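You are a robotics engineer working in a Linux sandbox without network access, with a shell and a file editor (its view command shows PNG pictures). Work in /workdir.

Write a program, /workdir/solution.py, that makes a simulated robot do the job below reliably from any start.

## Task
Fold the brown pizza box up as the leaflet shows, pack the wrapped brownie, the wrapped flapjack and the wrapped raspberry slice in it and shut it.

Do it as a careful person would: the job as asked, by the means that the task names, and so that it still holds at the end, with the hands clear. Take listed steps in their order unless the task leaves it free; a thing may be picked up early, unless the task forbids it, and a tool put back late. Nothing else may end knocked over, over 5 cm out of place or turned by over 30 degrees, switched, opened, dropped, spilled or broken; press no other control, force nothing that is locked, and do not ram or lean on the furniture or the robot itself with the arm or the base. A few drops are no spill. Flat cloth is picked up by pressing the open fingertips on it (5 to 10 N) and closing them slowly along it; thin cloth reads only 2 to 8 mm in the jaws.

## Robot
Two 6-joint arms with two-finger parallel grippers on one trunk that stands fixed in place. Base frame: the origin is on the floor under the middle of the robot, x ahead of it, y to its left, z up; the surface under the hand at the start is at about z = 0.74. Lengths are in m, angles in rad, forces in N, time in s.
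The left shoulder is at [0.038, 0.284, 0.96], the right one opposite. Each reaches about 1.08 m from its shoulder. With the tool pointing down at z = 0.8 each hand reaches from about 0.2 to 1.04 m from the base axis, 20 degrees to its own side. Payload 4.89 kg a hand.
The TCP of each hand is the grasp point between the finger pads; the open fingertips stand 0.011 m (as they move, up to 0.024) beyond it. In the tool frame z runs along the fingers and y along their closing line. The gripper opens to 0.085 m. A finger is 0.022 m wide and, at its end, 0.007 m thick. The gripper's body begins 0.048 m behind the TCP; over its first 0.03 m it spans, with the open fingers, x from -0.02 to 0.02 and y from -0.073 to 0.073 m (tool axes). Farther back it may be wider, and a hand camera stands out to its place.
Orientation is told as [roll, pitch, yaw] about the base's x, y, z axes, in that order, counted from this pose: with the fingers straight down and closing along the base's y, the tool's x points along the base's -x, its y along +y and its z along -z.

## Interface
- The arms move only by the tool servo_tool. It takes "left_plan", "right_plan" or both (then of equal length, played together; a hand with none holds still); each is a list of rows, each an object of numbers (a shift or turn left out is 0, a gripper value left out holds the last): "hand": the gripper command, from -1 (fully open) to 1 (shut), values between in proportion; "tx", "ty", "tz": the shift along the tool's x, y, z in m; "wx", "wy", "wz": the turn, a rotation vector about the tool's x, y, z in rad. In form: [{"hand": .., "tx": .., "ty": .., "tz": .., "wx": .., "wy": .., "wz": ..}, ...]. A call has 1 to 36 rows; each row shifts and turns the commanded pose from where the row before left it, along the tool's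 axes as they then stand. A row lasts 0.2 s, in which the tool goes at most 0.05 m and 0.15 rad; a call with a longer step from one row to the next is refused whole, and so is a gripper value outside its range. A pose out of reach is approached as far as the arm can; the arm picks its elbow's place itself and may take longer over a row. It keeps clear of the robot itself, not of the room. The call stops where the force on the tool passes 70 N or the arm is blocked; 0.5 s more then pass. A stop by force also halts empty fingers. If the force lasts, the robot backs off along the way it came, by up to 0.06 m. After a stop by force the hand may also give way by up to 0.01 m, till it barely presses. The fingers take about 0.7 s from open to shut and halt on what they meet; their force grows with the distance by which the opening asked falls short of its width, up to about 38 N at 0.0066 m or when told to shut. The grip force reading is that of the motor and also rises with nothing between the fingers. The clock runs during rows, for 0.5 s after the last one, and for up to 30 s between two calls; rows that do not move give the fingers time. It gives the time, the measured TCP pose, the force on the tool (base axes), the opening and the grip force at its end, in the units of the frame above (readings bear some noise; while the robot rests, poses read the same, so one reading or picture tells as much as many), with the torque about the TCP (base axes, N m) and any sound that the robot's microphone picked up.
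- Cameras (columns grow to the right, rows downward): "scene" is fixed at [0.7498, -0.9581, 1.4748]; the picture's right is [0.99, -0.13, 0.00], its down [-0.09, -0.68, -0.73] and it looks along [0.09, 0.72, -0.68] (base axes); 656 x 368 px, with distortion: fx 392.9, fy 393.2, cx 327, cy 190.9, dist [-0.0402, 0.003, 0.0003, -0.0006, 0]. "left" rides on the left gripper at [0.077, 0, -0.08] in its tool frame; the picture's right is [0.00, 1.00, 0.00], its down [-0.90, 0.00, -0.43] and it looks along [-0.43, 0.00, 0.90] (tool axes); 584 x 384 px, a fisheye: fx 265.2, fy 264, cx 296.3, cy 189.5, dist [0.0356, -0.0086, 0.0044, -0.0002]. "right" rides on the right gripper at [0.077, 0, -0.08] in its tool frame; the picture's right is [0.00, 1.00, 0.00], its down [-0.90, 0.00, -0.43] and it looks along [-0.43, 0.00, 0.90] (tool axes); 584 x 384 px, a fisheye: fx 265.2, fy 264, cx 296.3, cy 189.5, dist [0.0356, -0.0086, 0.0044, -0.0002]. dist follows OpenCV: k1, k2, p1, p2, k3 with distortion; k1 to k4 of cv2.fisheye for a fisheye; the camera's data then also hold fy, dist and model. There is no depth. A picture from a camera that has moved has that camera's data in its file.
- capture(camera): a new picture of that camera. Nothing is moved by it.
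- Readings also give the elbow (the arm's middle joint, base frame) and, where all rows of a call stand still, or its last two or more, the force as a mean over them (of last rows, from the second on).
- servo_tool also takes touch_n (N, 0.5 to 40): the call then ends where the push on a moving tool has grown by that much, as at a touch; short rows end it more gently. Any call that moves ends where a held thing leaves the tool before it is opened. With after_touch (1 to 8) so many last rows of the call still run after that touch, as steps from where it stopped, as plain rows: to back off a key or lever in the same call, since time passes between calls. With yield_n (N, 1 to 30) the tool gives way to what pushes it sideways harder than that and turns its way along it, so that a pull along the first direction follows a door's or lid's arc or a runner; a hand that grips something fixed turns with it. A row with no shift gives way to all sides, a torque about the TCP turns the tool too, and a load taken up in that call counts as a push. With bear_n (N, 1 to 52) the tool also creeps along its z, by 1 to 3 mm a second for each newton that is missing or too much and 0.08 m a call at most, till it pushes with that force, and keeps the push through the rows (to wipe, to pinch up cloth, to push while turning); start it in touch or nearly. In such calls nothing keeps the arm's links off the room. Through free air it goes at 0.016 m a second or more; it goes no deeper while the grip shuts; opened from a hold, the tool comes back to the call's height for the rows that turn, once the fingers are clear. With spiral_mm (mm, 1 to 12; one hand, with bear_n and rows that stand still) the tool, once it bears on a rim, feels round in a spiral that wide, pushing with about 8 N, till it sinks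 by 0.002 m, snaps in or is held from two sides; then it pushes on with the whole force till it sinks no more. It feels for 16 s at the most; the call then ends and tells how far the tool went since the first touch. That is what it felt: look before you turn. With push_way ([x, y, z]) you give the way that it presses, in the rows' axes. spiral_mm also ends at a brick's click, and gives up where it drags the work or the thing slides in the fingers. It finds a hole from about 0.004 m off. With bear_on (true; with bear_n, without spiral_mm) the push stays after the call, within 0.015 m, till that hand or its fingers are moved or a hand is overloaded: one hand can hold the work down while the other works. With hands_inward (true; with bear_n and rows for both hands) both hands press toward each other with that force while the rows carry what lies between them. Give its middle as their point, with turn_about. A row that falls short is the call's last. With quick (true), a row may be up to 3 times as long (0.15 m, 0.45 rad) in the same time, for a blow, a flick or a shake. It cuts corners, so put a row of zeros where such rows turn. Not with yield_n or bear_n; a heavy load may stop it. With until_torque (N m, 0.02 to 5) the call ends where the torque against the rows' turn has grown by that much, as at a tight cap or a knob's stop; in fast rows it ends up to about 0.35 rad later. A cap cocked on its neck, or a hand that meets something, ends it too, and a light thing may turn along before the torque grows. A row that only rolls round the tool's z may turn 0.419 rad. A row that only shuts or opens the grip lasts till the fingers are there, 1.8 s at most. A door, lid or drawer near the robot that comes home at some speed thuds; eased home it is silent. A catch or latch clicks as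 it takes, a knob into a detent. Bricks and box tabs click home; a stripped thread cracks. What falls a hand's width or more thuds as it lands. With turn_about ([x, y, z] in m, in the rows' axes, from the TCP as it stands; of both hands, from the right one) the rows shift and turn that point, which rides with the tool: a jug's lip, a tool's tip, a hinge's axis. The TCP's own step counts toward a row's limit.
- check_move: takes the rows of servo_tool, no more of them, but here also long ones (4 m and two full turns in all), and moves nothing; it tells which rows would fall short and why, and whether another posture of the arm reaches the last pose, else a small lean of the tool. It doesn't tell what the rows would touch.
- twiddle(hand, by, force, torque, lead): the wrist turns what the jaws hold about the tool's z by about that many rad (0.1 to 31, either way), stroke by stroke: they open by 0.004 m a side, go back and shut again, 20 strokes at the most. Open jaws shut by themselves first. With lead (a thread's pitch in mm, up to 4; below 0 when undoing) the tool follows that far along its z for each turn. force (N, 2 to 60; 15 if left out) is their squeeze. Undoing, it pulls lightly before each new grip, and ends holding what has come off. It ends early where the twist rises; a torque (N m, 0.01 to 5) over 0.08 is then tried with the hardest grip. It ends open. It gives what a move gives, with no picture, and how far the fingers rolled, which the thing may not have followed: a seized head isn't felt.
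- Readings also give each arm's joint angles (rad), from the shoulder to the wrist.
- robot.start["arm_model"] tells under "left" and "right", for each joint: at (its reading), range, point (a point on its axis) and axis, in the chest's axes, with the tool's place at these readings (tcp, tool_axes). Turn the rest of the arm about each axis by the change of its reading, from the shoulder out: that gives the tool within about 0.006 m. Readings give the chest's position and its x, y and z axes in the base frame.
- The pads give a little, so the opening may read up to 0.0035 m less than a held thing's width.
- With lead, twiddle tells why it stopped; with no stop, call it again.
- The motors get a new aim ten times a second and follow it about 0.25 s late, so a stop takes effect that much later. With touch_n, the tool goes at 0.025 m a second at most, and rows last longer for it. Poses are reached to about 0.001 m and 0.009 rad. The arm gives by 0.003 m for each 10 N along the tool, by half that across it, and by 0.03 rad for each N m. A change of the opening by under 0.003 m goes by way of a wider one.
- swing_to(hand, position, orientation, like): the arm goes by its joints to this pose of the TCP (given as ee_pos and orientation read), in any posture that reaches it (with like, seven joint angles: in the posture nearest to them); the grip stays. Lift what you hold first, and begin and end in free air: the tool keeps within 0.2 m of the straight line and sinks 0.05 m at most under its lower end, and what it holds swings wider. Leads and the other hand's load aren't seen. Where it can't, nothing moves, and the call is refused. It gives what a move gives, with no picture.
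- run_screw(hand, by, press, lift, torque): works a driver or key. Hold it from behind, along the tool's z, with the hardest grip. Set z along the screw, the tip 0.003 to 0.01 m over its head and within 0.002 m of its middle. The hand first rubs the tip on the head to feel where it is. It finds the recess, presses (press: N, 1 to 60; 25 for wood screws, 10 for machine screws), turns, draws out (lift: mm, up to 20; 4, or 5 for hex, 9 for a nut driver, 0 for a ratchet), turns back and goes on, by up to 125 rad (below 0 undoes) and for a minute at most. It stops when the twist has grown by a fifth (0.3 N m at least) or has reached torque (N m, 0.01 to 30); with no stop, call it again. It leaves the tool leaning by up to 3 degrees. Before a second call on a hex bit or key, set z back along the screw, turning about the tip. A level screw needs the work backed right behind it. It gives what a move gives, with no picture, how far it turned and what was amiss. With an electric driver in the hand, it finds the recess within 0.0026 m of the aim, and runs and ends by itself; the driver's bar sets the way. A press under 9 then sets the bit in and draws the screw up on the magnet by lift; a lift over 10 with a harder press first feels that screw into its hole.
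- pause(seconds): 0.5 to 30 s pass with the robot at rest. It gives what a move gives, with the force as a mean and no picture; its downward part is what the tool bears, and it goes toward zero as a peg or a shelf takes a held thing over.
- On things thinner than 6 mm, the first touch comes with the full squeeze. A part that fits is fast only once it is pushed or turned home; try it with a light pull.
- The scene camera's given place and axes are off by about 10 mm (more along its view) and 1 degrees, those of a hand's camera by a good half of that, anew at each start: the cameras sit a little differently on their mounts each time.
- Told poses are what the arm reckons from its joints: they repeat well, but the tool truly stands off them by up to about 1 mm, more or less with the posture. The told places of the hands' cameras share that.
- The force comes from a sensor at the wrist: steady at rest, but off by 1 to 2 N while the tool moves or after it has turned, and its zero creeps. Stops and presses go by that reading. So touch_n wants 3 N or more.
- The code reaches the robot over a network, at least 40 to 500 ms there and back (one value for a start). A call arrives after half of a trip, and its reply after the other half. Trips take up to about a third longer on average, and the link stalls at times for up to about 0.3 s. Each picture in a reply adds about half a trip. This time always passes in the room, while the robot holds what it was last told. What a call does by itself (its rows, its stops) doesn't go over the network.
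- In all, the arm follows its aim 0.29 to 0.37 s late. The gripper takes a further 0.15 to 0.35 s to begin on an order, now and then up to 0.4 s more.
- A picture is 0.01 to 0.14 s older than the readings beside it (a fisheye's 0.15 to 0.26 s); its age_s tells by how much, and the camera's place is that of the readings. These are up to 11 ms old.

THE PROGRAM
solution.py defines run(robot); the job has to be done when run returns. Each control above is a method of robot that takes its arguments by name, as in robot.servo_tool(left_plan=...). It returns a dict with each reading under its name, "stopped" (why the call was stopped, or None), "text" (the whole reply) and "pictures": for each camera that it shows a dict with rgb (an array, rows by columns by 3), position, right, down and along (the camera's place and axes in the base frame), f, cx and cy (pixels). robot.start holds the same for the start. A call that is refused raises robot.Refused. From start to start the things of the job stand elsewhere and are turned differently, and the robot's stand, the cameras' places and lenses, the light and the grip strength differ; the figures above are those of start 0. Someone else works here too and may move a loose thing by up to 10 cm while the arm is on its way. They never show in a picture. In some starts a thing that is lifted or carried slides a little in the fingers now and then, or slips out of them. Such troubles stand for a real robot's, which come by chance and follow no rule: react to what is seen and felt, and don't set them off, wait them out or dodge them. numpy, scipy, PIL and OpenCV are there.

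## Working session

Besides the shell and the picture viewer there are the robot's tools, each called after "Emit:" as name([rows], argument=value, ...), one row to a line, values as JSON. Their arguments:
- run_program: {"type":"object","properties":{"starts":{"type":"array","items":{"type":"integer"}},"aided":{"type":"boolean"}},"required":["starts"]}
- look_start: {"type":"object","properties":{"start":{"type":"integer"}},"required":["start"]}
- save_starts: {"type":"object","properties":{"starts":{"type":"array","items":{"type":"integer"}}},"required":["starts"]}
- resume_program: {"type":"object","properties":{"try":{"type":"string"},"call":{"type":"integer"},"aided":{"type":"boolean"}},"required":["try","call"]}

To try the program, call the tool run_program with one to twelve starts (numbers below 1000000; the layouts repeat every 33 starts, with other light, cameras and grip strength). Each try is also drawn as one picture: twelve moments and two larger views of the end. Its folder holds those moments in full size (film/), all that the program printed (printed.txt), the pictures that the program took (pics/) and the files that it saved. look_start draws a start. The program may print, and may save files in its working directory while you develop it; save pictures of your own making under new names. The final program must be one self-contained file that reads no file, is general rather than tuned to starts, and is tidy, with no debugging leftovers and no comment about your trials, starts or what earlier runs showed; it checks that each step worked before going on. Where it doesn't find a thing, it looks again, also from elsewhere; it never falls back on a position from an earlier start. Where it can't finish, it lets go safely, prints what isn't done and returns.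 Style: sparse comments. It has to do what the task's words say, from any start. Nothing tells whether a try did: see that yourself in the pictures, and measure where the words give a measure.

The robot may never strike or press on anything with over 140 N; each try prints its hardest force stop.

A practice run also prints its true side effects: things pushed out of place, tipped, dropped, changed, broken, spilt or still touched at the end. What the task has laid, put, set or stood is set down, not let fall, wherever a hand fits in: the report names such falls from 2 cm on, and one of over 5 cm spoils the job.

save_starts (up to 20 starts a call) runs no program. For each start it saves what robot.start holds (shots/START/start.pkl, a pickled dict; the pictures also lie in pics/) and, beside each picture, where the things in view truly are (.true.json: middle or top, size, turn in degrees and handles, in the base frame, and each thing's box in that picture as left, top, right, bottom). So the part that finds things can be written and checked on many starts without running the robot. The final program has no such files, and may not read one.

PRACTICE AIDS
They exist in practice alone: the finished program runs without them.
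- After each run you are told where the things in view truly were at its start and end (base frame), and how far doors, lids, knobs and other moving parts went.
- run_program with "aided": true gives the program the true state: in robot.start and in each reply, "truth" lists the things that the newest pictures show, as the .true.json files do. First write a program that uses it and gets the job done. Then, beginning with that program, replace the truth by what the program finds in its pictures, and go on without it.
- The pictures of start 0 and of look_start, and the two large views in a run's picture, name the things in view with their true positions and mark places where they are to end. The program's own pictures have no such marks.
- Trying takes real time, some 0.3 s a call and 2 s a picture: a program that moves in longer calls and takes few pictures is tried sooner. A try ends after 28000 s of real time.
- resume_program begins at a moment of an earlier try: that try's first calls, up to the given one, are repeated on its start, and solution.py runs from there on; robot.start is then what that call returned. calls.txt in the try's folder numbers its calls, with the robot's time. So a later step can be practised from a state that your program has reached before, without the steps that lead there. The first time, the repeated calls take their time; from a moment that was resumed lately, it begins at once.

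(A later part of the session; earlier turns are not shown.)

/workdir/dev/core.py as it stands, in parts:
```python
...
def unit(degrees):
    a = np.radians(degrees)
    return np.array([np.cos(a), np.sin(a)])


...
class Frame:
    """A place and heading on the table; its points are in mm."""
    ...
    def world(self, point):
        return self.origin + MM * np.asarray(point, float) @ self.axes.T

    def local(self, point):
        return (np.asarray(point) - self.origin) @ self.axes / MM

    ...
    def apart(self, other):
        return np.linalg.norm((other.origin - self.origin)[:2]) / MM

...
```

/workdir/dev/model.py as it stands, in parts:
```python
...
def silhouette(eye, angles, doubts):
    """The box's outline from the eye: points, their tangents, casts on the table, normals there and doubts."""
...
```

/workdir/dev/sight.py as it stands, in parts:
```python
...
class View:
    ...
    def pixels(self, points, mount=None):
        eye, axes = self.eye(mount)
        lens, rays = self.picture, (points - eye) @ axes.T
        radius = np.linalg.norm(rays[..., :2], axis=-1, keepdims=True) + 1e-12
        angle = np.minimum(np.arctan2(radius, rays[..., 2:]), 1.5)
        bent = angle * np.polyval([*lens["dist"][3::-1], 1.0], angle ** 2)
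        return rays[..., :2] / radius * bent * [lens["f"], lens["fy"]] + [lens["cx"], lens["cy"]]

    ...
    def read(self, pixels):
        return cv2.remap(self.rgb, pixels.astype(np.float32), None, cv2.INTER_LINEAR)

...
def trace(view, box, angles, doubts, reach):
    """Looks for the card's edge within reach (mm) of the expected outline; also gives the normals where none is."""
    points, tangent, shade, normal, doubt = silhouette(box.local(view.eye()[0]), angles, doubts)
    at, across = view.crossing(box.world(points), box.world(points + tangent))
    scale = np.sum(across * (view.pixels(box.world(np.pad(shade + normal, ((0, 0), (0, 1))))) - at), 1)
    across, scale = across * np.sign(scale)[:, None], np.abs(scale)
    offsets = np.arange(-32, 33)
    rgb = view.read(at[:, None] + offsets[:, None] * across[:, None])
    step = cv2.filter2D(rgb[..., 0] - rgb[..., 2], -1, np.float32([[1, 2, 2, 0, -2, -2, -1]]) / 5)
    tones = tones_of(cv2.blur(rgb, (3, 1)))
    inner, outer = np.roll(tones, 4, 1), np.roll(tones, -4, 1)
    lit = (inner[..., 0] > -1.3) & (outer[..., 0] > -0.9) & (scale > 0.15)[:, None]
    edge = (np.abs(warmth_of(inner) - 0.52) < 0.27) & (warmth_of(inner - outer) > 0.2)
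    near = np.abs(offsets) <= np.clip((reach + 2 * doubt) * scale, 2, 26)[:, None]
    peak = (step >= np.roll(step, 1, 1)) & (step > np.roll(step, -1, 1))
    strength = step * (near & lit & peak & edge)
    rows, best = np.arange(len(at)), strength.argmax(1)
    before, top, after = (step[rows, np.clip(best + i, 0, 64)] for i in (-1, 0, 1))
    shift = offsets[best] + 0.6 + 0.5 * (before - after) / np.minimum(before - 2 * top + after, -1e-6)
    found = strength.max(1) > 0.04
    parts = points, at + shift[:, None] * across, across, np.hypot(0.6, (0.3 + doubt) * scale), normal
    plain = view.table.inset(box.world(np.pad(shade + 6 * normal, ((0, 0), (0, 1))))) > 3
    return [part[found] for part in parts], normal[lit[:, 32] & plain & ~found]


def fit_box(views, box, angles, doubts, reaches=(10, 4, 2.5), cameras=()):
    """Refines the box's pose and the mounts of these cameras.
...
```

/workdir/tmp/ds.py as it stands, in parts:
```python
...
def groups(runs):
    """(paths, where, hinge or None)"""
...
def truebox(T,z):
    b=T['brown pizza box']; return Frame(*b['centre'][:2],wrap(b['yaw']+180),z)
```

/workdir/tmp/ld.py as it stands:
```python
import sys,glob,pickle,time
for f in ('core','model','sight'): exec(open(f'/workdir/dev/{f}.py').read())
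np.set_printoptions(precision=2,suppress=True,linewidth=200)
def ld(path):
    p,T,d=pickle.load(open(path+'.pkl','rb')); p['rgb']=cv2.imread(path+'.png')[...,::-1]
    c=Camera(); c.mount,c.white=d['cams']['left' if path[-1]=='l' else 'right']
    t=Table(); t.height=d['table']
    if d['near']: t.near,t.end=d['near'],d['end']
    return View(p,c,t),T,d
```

```bash
cd /workdir && grep -E "^==|^!!|^   |slide" runs/042_start8/log.txt | cut -c1-190 | head -120
```

```text
== step 0 find the blank () call 0 real 0
   fit n2 (787.2,-231.0)-174.7 q0.98 s4.31 err [-0.8 -0. ] 0.3
   fit n8 (789.4,-231.4)-174.3 q0.98 s0.11 err [ 1.4 -0.4] 0.7
   fit n1 (788.7,-231.1)-174.3 q0.96 s0.16 err [ 0.7 -0.1] 0.7
   fit n1 (789.3,-231.6)-174.3 q0.93 s0.15 err [ 1.3 -0.6] 0.7
   table {'height': np.float64(0.7403000963998715), 'near': np.float64(0.5780000000000001), 'end': np.float64(0.4500000000000002)} [array([-0.674, -0.115, -4.707, -0.152,  0.108,  0.379]), a
== step 1 find the bars (['brownie', 'flapjack', 'raspberry slice'],) call 34 real 63
   bar brow [684. 270.] 95 err [-2.5  0.1] 0.2
   bar flap [930.  50.] 71 err [-4.8  2.5] 0.3
   bar rasp [898. 210.] 96 err [-5.4  0.9] 0.5
== step 2 fold the sides up (-1,) call 37 real 72
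   bar flap [850.  79.] 72 err [-2.9  1.2] 0.2
   bar flap [852.  79.] 72 err [-1.1  1.1] -0.2
   bar rasp [899. 210.] 96 err [-3.8  1.4] -0.1
   fit n2 (774.5,-227.9)-171.3 q0.10 s0.57 err [13.5  3.1] -8.3
   fit n2 (761.6,-232.2)-162.5 q0.98 s0.12 err [ 0.6 -1.2] 0.5
#70 125s arrange.slide.travel R(120.9,125.1,74.9) F(1,2,-0) w0
#71 129s arrange.slide.travel L(-1.4,-122.2,74.3) F(3,-5,-4) w0
#72 130s arrange.slide.travel L(-0.4,-121.7,75.6) F(3,-4,-4) w0
#74 132s slide.check.look p074_l
#75 132s slide.check.look p075_r
   fit n2 (760.6,-231.0)-162.3 q0.72 s0.13 err [-0.4 -0. ] 0.7
#76 134s arrange.slide R(121.1,125.6,25.0) F(-0,2,-0) w0
#77 136s arrange.slide.lower R(120.5,126.0,5.1) F(1,-0,1) w0 box=(761,-231,742)-163/t0 stop 6 (right hand): the force on the tool changed by as much as was asked;
#78 137s arrange.slide L(-0.3,-122.4,26.1) F(3,-5,-4) w0
#79 139s arrange.slide.lower L(-0.2,-122.1,4.8) F(0,0,1) w0 stop 6 (left hand): the force on the tool changed by as much as was asked; 
#80 147s arrange.slide.together L(52.5,-189.0,17.5) F(0,0,-0) w0 R(173.1,58.7,21.9) F(0,-1,-1) w0 box=(699,-190,742)-164/t0
#81 148s slide.rise.shift R(173.2,58.6,86.0) F(1,0,0) w0
#82 149s slide.rise.settle R(173.0,58.8,86.3) F(0,-1,0) w0
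#83 151s slide.rise.shift L(52.2,-188.7,86.8) F(1,-0,0) w0
#84 152s slide.rise.settle L(52.3,-188.8,87.3) F(1,0,-0) w0
   fit n2 (698.9,-191.1)-163.3 q0.98 s0.13 err [-0.1 -1.1] 0.7
#95 174s arrange.slide.travel R(120.6,125.4,74.8) F(1,1,0) w0
#96 178s arrange.slide.travel L(-121.3,-125.0,75.6) F(1,-0,0) w0
#97 179s arrange.slide.travel L(-120.5,-125.1,74.5) F(0,-0,-0) w0
#99 180s slide.check.look p099_l
#100 180s slide.check.look p100_r
   fit n2 (698.6,-189.9)-163.1 q0.77 s0.13 err [-0.4  0.1] 0.9
#101 182s arrange.slide R(120.3,125.3,24.7) F(0,-0,1) w0
#102 184s arrange.slide.lower R(120.6,125.4,5.1) F(1,-1,1) w0 stop 6 (right hand): the force on the tool changed by as much as was asked;
#103 186s arrange.slide L(-120.6,-125.7,24.4) F(0,0,-0) w0
#104 188s arrange.slide.lower L(-120.5,-125.2,4.8) F(-1,0,1) w0 stop 6 (left hand): the force on the tool changed by as much as was asked; 
#105 195s arrange.slide.together L(37.4,-169.1,19.3) F(-0,0,0) w0 R(-37.4,171.1,20.1) F(1,0,0) w0 box=(703,-191,742)-115/t0
#106 197s slide.rise.shift R(-37.6,171.1,86.5) F(1,0,-1) w0
#107 198s slide.rise.settle R(-37.8,171.2,86.5) F(0,0,-1) w0
#108 199s slide.rise.shift L(37.5,-169.0,87.1) F(-0,-0,-1) w0
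#109 200s slide.rise.settle L(37.3,-168.9,87.6) F(-0,0,-1) w0
   fit n2 (703.8,-191.7)-114.9 q0.97 s0.19 err [ 0.8 -0.7] 0.1
#121 223s arrange.slide.travel R(116.6,-0.1,74.9) F(0,-1,0) w0
#122 227s arrange.slide.travel L(-118.7,1.2,74.5) F(0,0,1) w0
#123 228s arrange.slide.travel L(-117.7,0.5,74.6) F(0,0,0) w0
#125 230s slide.check.look p125_l
#126 230s slide.check.look p126_r
   fit n2 (704.2,-191.7)-114.1 q0.61 s0.23 err [ 1.2 -0.7] 0.9
#127 232s arrange.slide R(116.5,-0.3,24.5) F(0,0,0) w0
#128 234s arrange.slide.lower R(116.4,-0.3,5.0) F(-1,1,1) w0 stop 6 (right hand): the force on the tool changed by as much as was asked;
#129 235s arrange.slide L(-117.3,0.6,24.3) F(0,0,0) w0
#130 237s arrange.slide.lower L(-117.5,0.7,4.5) F(-0,-0,1) w0 stop 6 (left hand): the force on the tool changed by as much as was asked; 
#131 245s arrange.slide.together L(-66.3,-97.3,19.9) F(-0,-0,-1) w0 R(66.3,96.4,19.9) F(1,-0,-1) w0 box=(711,-189,742)-79/t0 LFE=1 LBE=1 LID=-2
#132 246s slide.rise.shift R(66.5,96.0,87.0) F(0,0,-1) w0
#133 247s slide.rise.settle R(66.4,96.2,87.1) F(-0,-0,-1) w0
#134 248s slide.rise.shift L(-66.4,-97.5,86.4) F(0,-1,-1) w0
#135 250s slide.rise.settle L(-66.3,-97.2,86.7) F(0,-1,-1) w0
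   fit n2 (713.0,-188.8)-77.0 q0.40 s0.69 err [2.  0.2] 2.0
   fit n2 (711.8,-189.5)-78.3 q0.97 s0.17 err [ 0.8 -0.5] 0.7
#145 271s arrange.slide.travel R(120.0,-125.1,75.6) F(0,-0,-1) w0
#146 275s arrange.slide.travel L(-120.5,127.3,74.3) F(0,-0,0) w0
#147 276s arrange.slide.travel L(-120.9,124.9,75.3) F(0,0,-0) w0
#149 277s slide.check.look p149_l
#150 277s slide.check.look p150_r
   fit n2 (710.9,-187.1)-78.1 q0.55 s0.15 err [-0.1  1.9] 0.9
#151 279s arrange.slide R(119.4,-125.5,25.8) F(0,0,-1) w0
#152 281s arrange.slide.lower R(119.5,-125.1,5.3) F(0,-0,1) w0 LBE=0 stop 6 (right hand): the force on the tool changed by as much as was asked;
#153 282s arrange.slide L(-120.7,124.9,25.4) F(0,-0,1) w0
#154 284s arrange.slide.lower L(-120.8,124.9,4.7) F(0,1,1) w0 stop 6 (left hand): the force on the tool changed by as much as was asked; 
#155 292s arrange.slide.together L(-168.8,-30.5,19.4) F(-1,0,-1) w0 R(173.4,31.2,20.1) F(-1,-0,-0) w0 box=(797,-182,742)-57/t0 LID=0
#156 293s slide.rise.shift R(174.2,30.7,86.6) F(1,1,0) w0
#157 294s slide.rise.settle R(173.8,30.7,86.6) F(0,0,-0) w0
#158 296s slide.rise.shift L(-168.6,-30.6,87.0) F(-1,0,-1) w0
#159 297s slide.rise.settle L(-168.4,-30.4,87.2) F(-1,0,-1) w0
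   fit n2 (716.6,-184.9)-28.2 q0.05 s1.37 err [-80.4  -2.9] 28.8
   fit n2 (798.3,-181.5)-56.5 q0.94 s0.15 err [1.3 0.5] 0.5
#169 318s arrange.slide.travel R(120.7,-124.9,74.7) F(0,-0,0) w0
#170 322s arrange.slide.travel L(-119.9,125.3,75.9) F(-1,-0,-0) w0
#171 323s arrange.slide.travel L(-119.9,125.1,75.4) F(-1,0,-0) w0
#173 324s slide.check.look p173_l
#174 324s slide.check.look p174_r
   fit n2 (797.0,-181.0)-56.6 q0.65 s0.13 err [-0.  1.] 0.4
#175 326s arrange.slide R(120.5,-124.6,25.6) F(0,-0,0) w0
#176 328s arrange.slide.lower R(120.7,-124.4,5.3) F(-0,1,1) w0 stop 6 (right hand): the force on the tool changed by as much as was asked;
#177 330s arrange.slide L(-120.2,125.1,25.4) F(-1,-0,-1) w0
#178 332s arrange.slide.lower L(-120.3,125.0,4.5) F(0,1,1) w0 stop 6 (left hand): the force on the tool changed by as much as was asked; 
#179 340s arrange.slide.together L(-302.3,-18.8,19.6) F(0,0,-0) w0 R(39.9,42.9,19.6) F(-0,-0,-0) w0 box=(819,-47,742)-35/t0 rasp=(904,214,751)96/t0
#180 341s slide.rise.shift R(39.4,43.7,86.8) F(-0,1,-0) w0
#181 342s slide.rise.settle R(39.5,43.9,86.8) F(-0,-0,-1) w0
#182 343s slide.rise.shift L(-302.1,-18.7,87.4) F(0,0,-0) w0
#183 345s slide.rise.settle L(-302.2,-18.7,87.4) F(0,1,-1) w0
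   fit n2 (739.6,-79.8)-4.2 q0.04 s1.52 err [-79.4 -32.8] 30.8
   fit n2 (818.7,-46.1)-35.1 q0.93 s0.13 err [-0.3  0.9] -0.1
#195 368s arrange.slide.travel R(-0.1,-121.5,74.0) F(0,0,-0) w0
#196 369s arrange.slide.travel R(0.5,-122.5,75.4) F(0,0,-1) w0
#197 373s arrange.slide.travel L(0.1,177.2,75.3) F(-0,0,-1) w0
#198 374s arrange.slide.travel L(-0.6,179.2,74.9) F(0,-0,-1) w0
#200 375s slide.check.look p200_l
#201 375s slide.check.look p201_r
   fit n2 (818.4,-47.8)-35.1 q0.49 s0.14 err [-0.6 -0.8] -0.1
   fit n2 (818.4,-47.8)-35.1 q0.49 s0.14 err [-0.6 -0.8] -0.1
!! Could not fold the sides up yet: the box is not in sight.
   fit n2 (818.7,-45.8)-35.1 q0.93 s0.13 err [-0.3  1.2] -0.1
   bar brow [684. 271.] 95 err [-2.4  0.7] 0.4
   bar flap [665. 398.] 1 err [-3.7 -1.8] 0.6
   bar rasp [898. 215.] 96 err [-5.7  0.7] 0.3
#218 406s arrange.slide.travel R(-0.2,-122.0,75.1) F(0,0,0) w0
#219 410s arrange.slide.travel L(0.3,178.6,75.6) F(-0,0,-0) w0
#221 411s slide.check.look p221_l
#222 411s slide.check.look p222_r
   fit n2 (818.4,-47.9)-35.1 q0.52 s0.14 err [-0.6 -0.9] -0.1
   fit n2 (818.4,-47.9)-35.1 q0.52 s0.14 err [-0.6 -0.9] -0.1
!! Could not fold the sides up yet: the box is not in sight.
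   fit n2 (818.8,-45.8)-35.1 q0.94 s0.13 err [-0.2  1.2] -0.1
```

View /workdir/runs/042_start8/film.png

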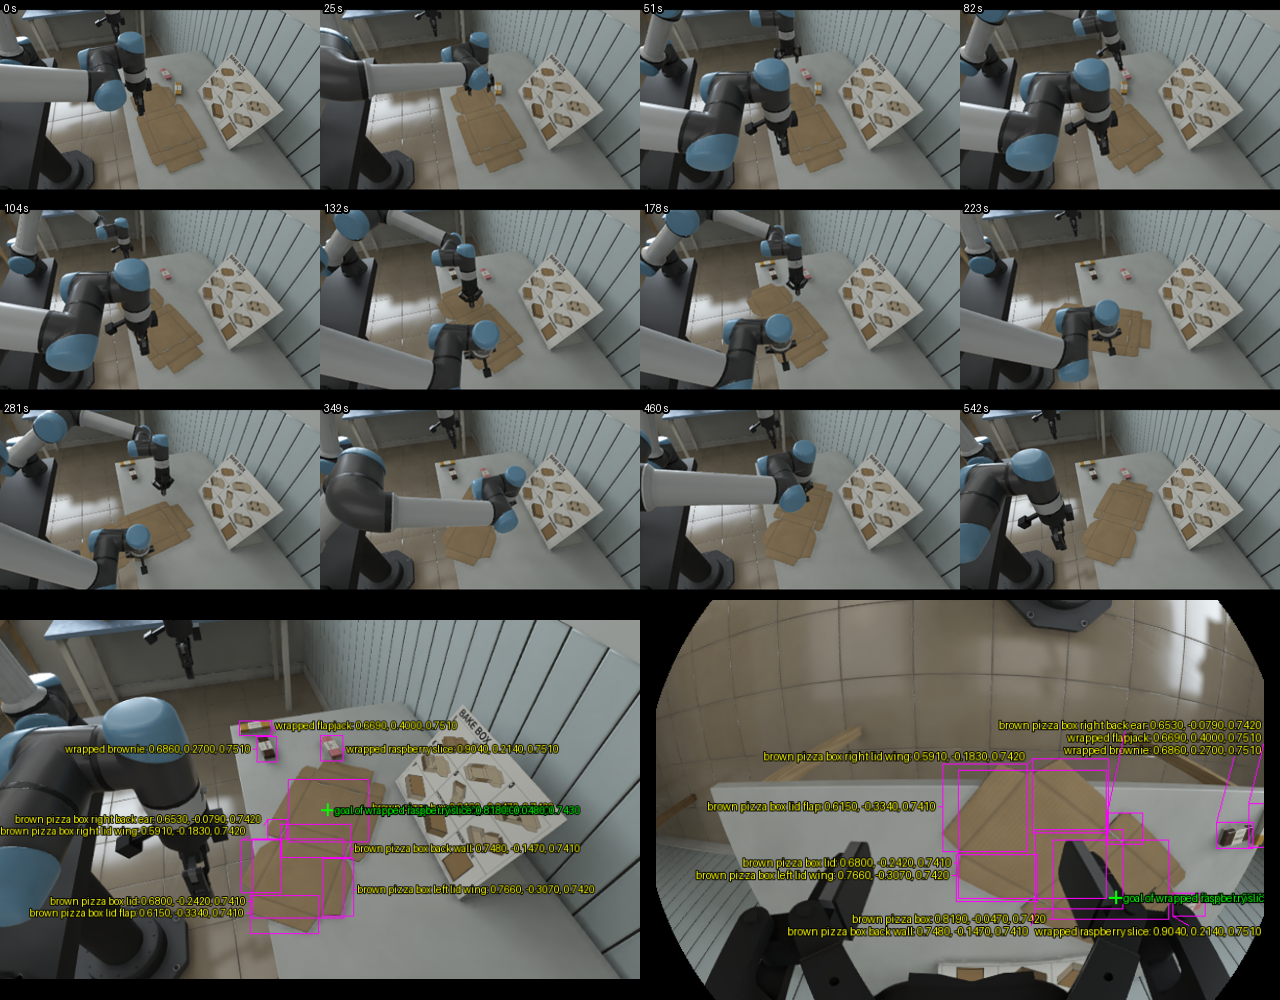

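```bash
cd /workdir && cat > tmp/v1.py <<'E'
exec(open('tmp/ld.py').read())
out=[]
for n in sys.argv[2:]:
    v,T,d=ld('runs/%s/%s'%(sys.argv[1],n)); box=Frame(*d['box'])
    box=fit_box([v],box,d['angles'],d['doubts'])[0]
    (pts,tg,ac,sp,nm),miss=trace(v,box,d['angles'],d['doubts'],2.5)
    allp=silhouette(box.local(v.eye()[0]),d['angles'],d['doubts'])[0]
    im=cv2.imread('runs/%s/%s.png'%(sys.argv[1],n))
    for p in v.pixels(box.world(allp)): cv2.circle(im,tuple(np.int32(p).tolist()),1,(0,0,255),-1)
    e=np.sum((v.pixels(box.world(pts))-tg)*ac,1)/sp
    for p,x in zip(tg,e): cv2.circle(im,tuple(np.int32(p).tolist()),2,(0,255,0) if abs(x)<2 else (255,0,0),-1)
    print(n,len(e),(abs(e)<2).sum(),len(miss)); out.append(im)
cv2.imwrite('tmp/v1.png',np.vstack([np.hstack(out[i:i+2]) for i in range(0,len(out),2)]))
E
python3 tmp/v1.py 042_start8 p200_l p201_r p149_l p150_r
```

```text
p200_l 123 122 4
p201_r 103 98 0
p149_l 100 94 0
p150_r 98 89 5
```

View /workdir/tmp/v1.png

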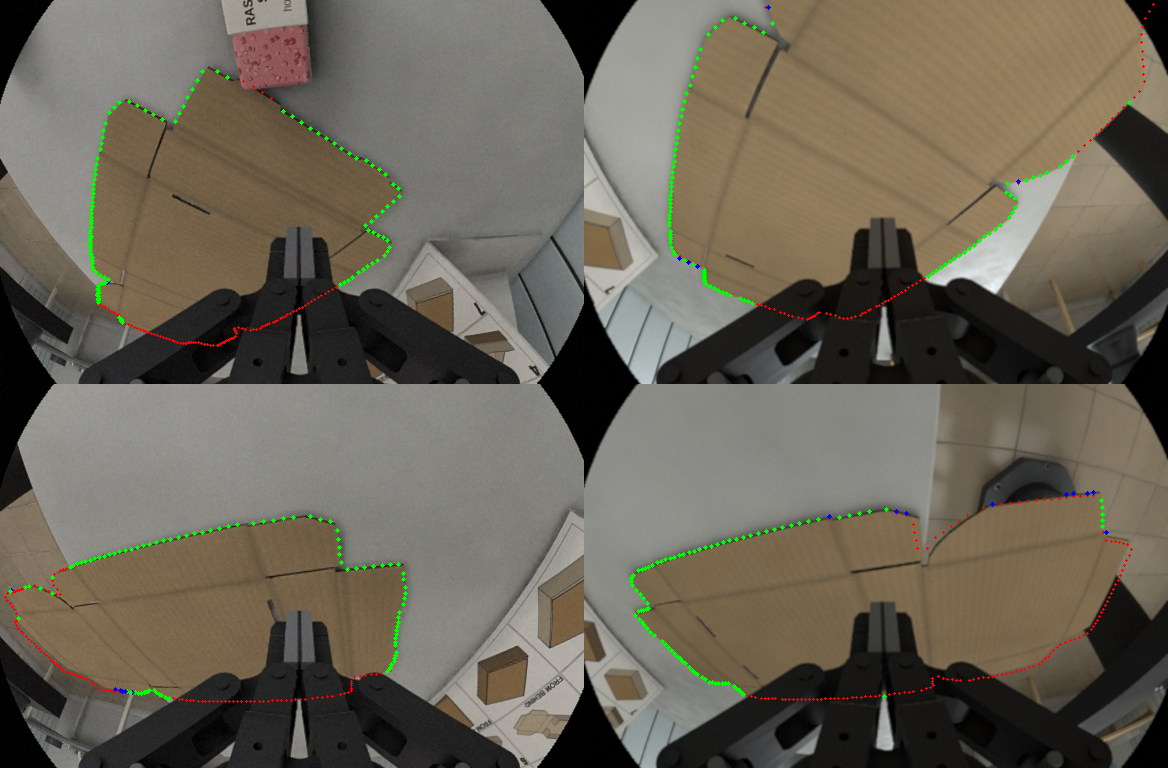

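```bash
cd /workdir && cat tmp/ds.py; nproc
```

```text
exec(open('/workdir/tmp/ld.py').read())
import re,os
KEY = {('side',-1):'right side',('side',1):'left side',('ear',-1,-1):'right back ear',('ear',1,-1):'left back ear',('ear',-1,1):'right front ear',('ear',1,1):'left front ear','back':'back wall','front':'front wall','lid':'lid','flap':'lid flap',('wing',-1):'right lid wing',('wing',1):'left lid wing','inner':'inner wall','top':'wall top'}
def groups(runs):
    """(paths, where, hinge or None)"""
    out=[]
    for r in runs:
        cur=[]
        for l in open(r+'/log.txt'):
            m=re.match(r'#\d+ \d+s (\S+) (p\d+_[lr])',l)
            if m and ('check' in m[1] or 'find_box' in m[1]): cur.append((r+'/'+m[2],m[1]))
            elif l.startswith('   fit') and cur: out.append([[c[0] for c in cur],cur[0][1],None]); cur=[]
            elif l.startswith('   angle'):
                h=re.match(r'   angle (\(.*\)|\w+) ',l)[1]; out[-1][2]=eval(h) if h[0]=='(' else h
    return out
def truebox(T,z):
    b=T['brown pizza box']; return Frame(*b['centre'][:2],wrap(b['yaw']+180),z)
2
```

```bash
cd /workdir && cat > tmp/q3.py <<'E'
exec(open('tmp/ds.py').read())
src=open('dev/sight.py').read()
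G=[g for g in groups(['runs/042_start%d'%s for s in (8,14,16,23)]) if len(g[0])==2]
rng=np.random.default_rng(0)
G=[g for g in G if 'slide' in g[1]]+[G[i] for i in rng.choice(len(G),30,replace=False)]
for base in sys.argv[1:]:
    exec(src.replace('(0.3 + doubt)','(%s + doubt)'%base))
    R=[];W=[];rng=np.random.default_rng(1)
    for paths,where,h in G:
        L=[ld(p) for p in paths]; vs=[l[0] for l in L]; T,d=L[-1][1:]
        tb=truebox(T,d['table'])
        b,q,s=fit_box(vs,tb,d['angles'],d['doubts']); R.append((q,b.apart(tb),s))
        off=Frame(*(tb.origin[:2]+rng.uniform(.02,.06)*np.array([*unit(rng.choice([0,90,180,270,rng.uniform(0,360)]))])),tb.heading+rng.choice([0,0,8]),tb.origin[2])
        b,q,s=fit_box(vs,off,d['angles'],d['doubts'])
        if b.apart(tb)>5: W.append(q)
    R=np.array(R); print(base,'right q',np.sort(R[:,0])[:8],'err',np.percentile(R[:,1],[50,90,100]),'spread',R[:,2].max(),'wrong',np.sort(W)[-5:])
E
(python3 tmp/q3.py 0.3 1.2 & python3 tmp/q3.py 0.8 1.6; wait)
```

```text
0.8 right q [0.55 0.55 0.56 0.56 0.56 0.59 0.59 0.59] err [0.96 1.93 2.81] spread 0.5147585038562804 wrong [0.13 0.14 0.15 0.15 0.29]
1.6 right q [0.55 0.55 0.63 0.63 0.63 0.64 0.7  0.71] err [0.94 1.83 2.55] spread 0.8369449643440979 wrong [0.15 0.15 0.15 0.16 0.17]
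0.3 right q [0.48 0.51 0.51 0.52 0.53 0.53 0.55 0.55] err [1.05 1.94 3.  ] spread 0.44851138929862755 wrong [0.13 0.14 0.15 0.18 0.23]
1.2 right q [0.53 0.53 0.54 0.55 0.56 0.6  0.62 0.62] err [0.92 1.93 2.66] spread 0.6069063539928998 wrong [0.15 0.16 0.17 0.17 0.18]
```

```bash
cd /workdir && cat > tmp/q4.py <<'E'
exec(open('tmp/ds.py').read())
for r in ['runs/042_start%d'%s for s in (8,14,16,23)]:
  for paths,where,h in groups([r]):
    if len(paths)!=2 or 'slide' not in where: continue
    L=[ld(p) for p in paths]; vs=[l[0] for l in L]; T,d=L[-1][1:]
    tb=truebox(T,d['table']); o=[]
    for v in ([vs[0]],[vs[1]],vs):
        b,q,s=fit_box(v,tb,d['angles'],d['doubts']); o.append('%s %.1f q%.2f'%(np.round((b.origin-tb.origin)[:2]*1000,1),b.heading-tb.heading,q))
    print(paths[0][9:],' | '.join(o))
E
python3 tmp/q4.py; grep -m1 "table" runs/042_start8/log.txt
```

```text
start8/p074_l [-0.4 -1.3] 0.6 q0.87 | [0.1 0.2] 0.6 q0.90 | [-0.4 -0. ] 0.7 q0.72
start8/p099_l [ 0.1 -2.5] 0.9 q0.79 | [-0.   0.2] 0.8 q0.90 | [-0.4  0.1] 0.9 q0.77
start8/p125_l [-0.3 -1.4] 0.3 q0.89 | [2.4 0.7] 0.0 q0.89 | [ 1.2 -0.7] 0.9 q0.61
start8/p149_l [ 0.2 -1.7] 0.6 q0.87 | [4.4 2.8] 0.8 q0.82 | [-0.1  1.9] 0.9 q0.55
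start8/p173_l [ 0.9 -0.9] 0.6 q0.92 | [0.4 1.6] 0.5 q0.68 | [-0.  1.] 0.4 q0.64
start8/p200_l [-0.9 -0.9] -0.1 q0.85 | [1.1 1.3] -0.1 q0.81 | [-0.6 -0.8] -0.1 q0.48
start8/p221_l [-0.9 -1. ] -0.1 q0.86 | [1.4 1.4] -0.1 q0.87 | [-0.6 -0.9] -0.1 q0.52
start8/p244_l [-1.  -0.8] -0.1 q0.83 | [1.6 1.5] -0.1 q0.85 | [-0.6 -0.9] -0.1 q0.51
start8/p266_l [-0.8 -1. ] -0.1 q0.86 | [1.4 1.4] -0.1 q0.79 | [-0.5 -0.9] -0.1 q0.53
start8/p290_l [-0.7 -0.9] -0.1 q0.87 | [1.3 1.5] -0.1 q0.90 | [-0.5 -0.7] -0.1 q0.51
start14/p067_l [0.  0.2] -0.2 q0.92 | [-0.2 -0.1] 0.0 q0.91 | [0.1 0.1] -0.1 q0.95
start14/p092_l [0.2 0.8] -0.0 q0.93 | [0.3 0.9] 0.0 q0.81 | [0.3 0.8] 0.0 q0.94
start14/p282_l [-0.3  0.4] -0.4 q0.61 | [-0.9 -0.1] -0.3 q0.85 | [-0.6  0.3] -0.4 q0.68
start16/p088_l [0.6 1.4] 0.1 q0.92 | [0.  1.8] 0.3 q0.88 | [0.4 1.5] 0.1 q0.94
start16/p116_l [1.5 1.4] 0.0 q0.93 | [0.4 2.4] 0.0 q0.83 | [1.  1.7] -0.2 q0.86
start16/p303_l [1.  1.4] -0.4 q0.58 | [-0.3  1.1] -0.4 q0.86 | [-0.1  1.3] -0.5 q0.66
start23/p066_l [ 0.9 -0.9] -0.5 q0.90 | [-1.   2.5] -0.7 q0.89 | [ 0.9 -0.9] -0.6 q0.72
start23/p091_l [ 0.6 -1.1] 0.3 q0.92 | [-0.7  2. ] 0.1 q0.85 | [ 0.2 -1. ] 0.1 q0.74
start23/p283_l [ 1.6 -0.4] -0.3 q0.59 | [0.9 2. ] -0.5 q0.81 | [1.5 0.5] -0.6 q0.62
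#7 11s survey.feel_table.travel R(0.1,-0.7,20.5) F(-1,1,-1) w0
```

```bash
cd /workdir && for s in 23 16; do echo "--- $s"; sed -n '/== step 9/,/== step 10/p' runs/042_start$s/log.txt | cut -c1-200 | tail -n +10; sed -n '/== step 10/,$p' runs/042_start$s/log.txt | grep -E "WT=|IW=" | cut -c1-150; done
```

```text
--- 23
#250 467s roll L(-46.2,88.5,20.1) F(-1,-8,2) w18 WT=37 IW=125
#251 468s roll L(-46.2,89.6,19.5) F(-2,-0,1) w16 WT=42 IW=124 stop 2 (left hand): the held thing left the tool;  one
#252 469s roll L(-46.1,92.0,17.6) F(-2,-1,6) w11 box=(747,-67,741)4/t0 WT=54 IW=122 RS=88 LS=88
#253 470s roll.rise.shift R(-2.6,-47.5,62.7) F(-0,-0,-0) w85 box=(747,-67,741)3/t0 IW=121 WT=56
#254 471s roll.rise.settle R(-2.6,-47.4,62.7) F(-0,0,-0) w85 IW=120 WT=57
#255 474s roll.travel R(64.8,87.4,71.8) F(-0,-0,0) w0 WT=58
#256 475s roll.travel R(63.1,87.8,71.7) F(0,-0,0) w0
#257 476s roll R(63.8,88.1,60.0) F(0,1,0) w0
#258 477s roll R(63.8,88.3,55.8) F(-1,-0,3) w0
#259 479s roll R(64.2,88.5,55.7) F(0,-1,1) w0 box=(747,-66,742)3/t0 IW=117 WT=59 stop 2 (left hand): the held thing left the tool;  one
#260 480s roll R(64.3,88.8,54.9) F(-4,-2,16) w0 box=(748,-67,742)4/t0 IW=119 WT=60 BW=-1
#261 481s roll R(64.3,88.9,54.8) F(-6,-2,20) w0 WT=61
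#262 482s roll R(64.5,89.1,54.7) F(-7,-2,25) w0 box=(748,-67,743)4/t1 IW=118 WT=62
#263 483s roll R(64.9,88.3,53.5) F(-6,-3,28) w0 box=(748,-67,742)4/t0 IW=105 WT=75 LS=89 RS=89
#264 484s roll R(64.7,88.4,52.9) F(-8,-4,33) w0 box=(748,-67,742)4/t1 IW=100 WT=80 heard: click, click
#265 484s roll R(64.8,88.7,52.8) F(-10,-4,38) w0 box=(748,-67,743)4/t1 WT=81
#266 486s roll R(64.2,88.5,89.5) F(-0,0,-0) w0 box=(748,-67,742)4/t0 IW=99 BW=0
#267 488s roll.grip L(-46.2,92.3,15.6) F(0,0,-1) w40 box=(747,-67,742)4/t0 WT=80
#268 490s roll.rise.shift L(-46.4,92.7,107.3) F(0,-0,-0) w40
#269 491s roll.settle L(-46.3,92.7,107.0) F(0,-0,-0) w40
#270 493s roll.watch.travel R(-0.2,-164.7,189.5) F(1,0,-0) w85
#271 497s roll.watch.travel L(-0.0,165.5,190.3) F(1,-2,2) w85
#273 498s roll.check.look p273_l
#274 498s roll.check.look p274_r
   fit n2 (748.3,-66.8)3.6 q0.90 s0.18 err [1.3 0.2] -0.4
== step 10 fold the wings up (-1,) call 274 real 684
#289 531s arrange.slide.together L(-11.6,76.3,19.4) F(0,-0,-0) w0 R(-27.8,-162.8,19.8) F(-0,-0,-0) w0 box=(738,-19,741)2/t0 IW=100
#353 645s confirm.watch.travel R(0.7,-349.8,190.7) F(-0,0,1) w85 WT=79
--- 16
#272 538s roll L(-46.0,86.9,24.0) F(0,1,1) w22 WT=27 RS=87 stop 2 (left hand): the held thing left the tool;  one
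#273 540s roll L(-45.7,90.3,21.7) F(-2,-5,9) w16 WT=42 IW=124 LS=87
#274 541s roll L(-45.5,92.0,19.7) F(-3,1,10) w12 WT=53 IW=122
#275 542s roll.rise.shift R(-2.3,-45.6,62.1) F(-0,0,-0) w85 box=(746,-65,741)-1/t0 WT=55 IW=121 RS=88 LS=88
#276 544s roll.rise.settle R(-2.1,-45.4,62.3) F(-0,-0,0) w85 IW=120 WT=56
#277 546s roll.travel R(64.1,87.9,72.2) F(-0,0,-0) w0 WT=57
#278 547s roll R(64.2,87.9,60.3) F(-1,-0,0) w0
#279 548s roll R(63.8,87.8,55.4) F(-1,0,2) w0
#280 549s roll R(63.8,87.9,55.1) F(-2,-1,9) w0 WT=58
#281 550s roll R(64.1,88.0,54.6) F(-4,-1,14) w0 IW=119 WT=59
#282 551s roll R(64.1,87.9,54.2) F(-5,-2,17) w0 box=(746,-65,742)-1/t0 IW=115 WT=64
#283 552s roll R(64.1,87.5,52.6) F(-6,-3,22) w0 box=(747,-65,742)-1/t0 IW=100 WT=81 LS=89 RS=89 heard: click, click
#284 553s roll R(64.1,87.6,52.5) F(-7,-3,26) w0
#285 554s roll R(64.2,87.5,52.3) F(-8,-3,30) w0 IW=97 WT=83
#286 555s roll R(64.4,87.5,51.5) F(-9,-4,34) w0 IW=91 WT=90 BW=-1
#287 556s roll R(64.2,88.3,90.6) F(-0,-0,0) w0 box=(747,-66,742)-1/t0 IW=90 BW=0
#288 559s roll.grip L(-46.7,92.3,15.6) F(0,0,-0) w39 box=(747,-65,742)-1/t0 FW=89 WT=89
#289 560s roll.rise.shift L(-46.9,92.7,107.2) F(-0,-0,-0) w39
#290 562s roll.settle L(-46.8,92.7,107.1) F(-0,0,-0) w39
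#291 564s roll.watch.travel R(-0.7,-164.3,191.2) F(-0,-0,0) w85
#292 565s roll.watch.travel R(-0.1,-165.0,190.3) F(-0,-0,0) w85
#293 568s roll.watch.travel L(0.0,164.9,189.8) F(1,-0,1) w85
#295 570s roll.check.look p295_l
#296 570s roll.check.look p296_r
   fit n2 (746.8,-63.4)-1.4 q0.88 s0.18 err [-0.2  1.6] -0.4
== step 10 fold the wings up (-1,) call 296 real 718
#480 896s lift.travel R(-86.9,-294.4,61.1) F(2,-1,-1) w30 IW=91
#491 933s crease R(-2.0,-30.2,87.2) F(0,-1,2) w0 box=(745,-17,741)0/t0 brow=(743,36,754)0/t0 WT=88 LID=64 FLAP=52 BW=90
```

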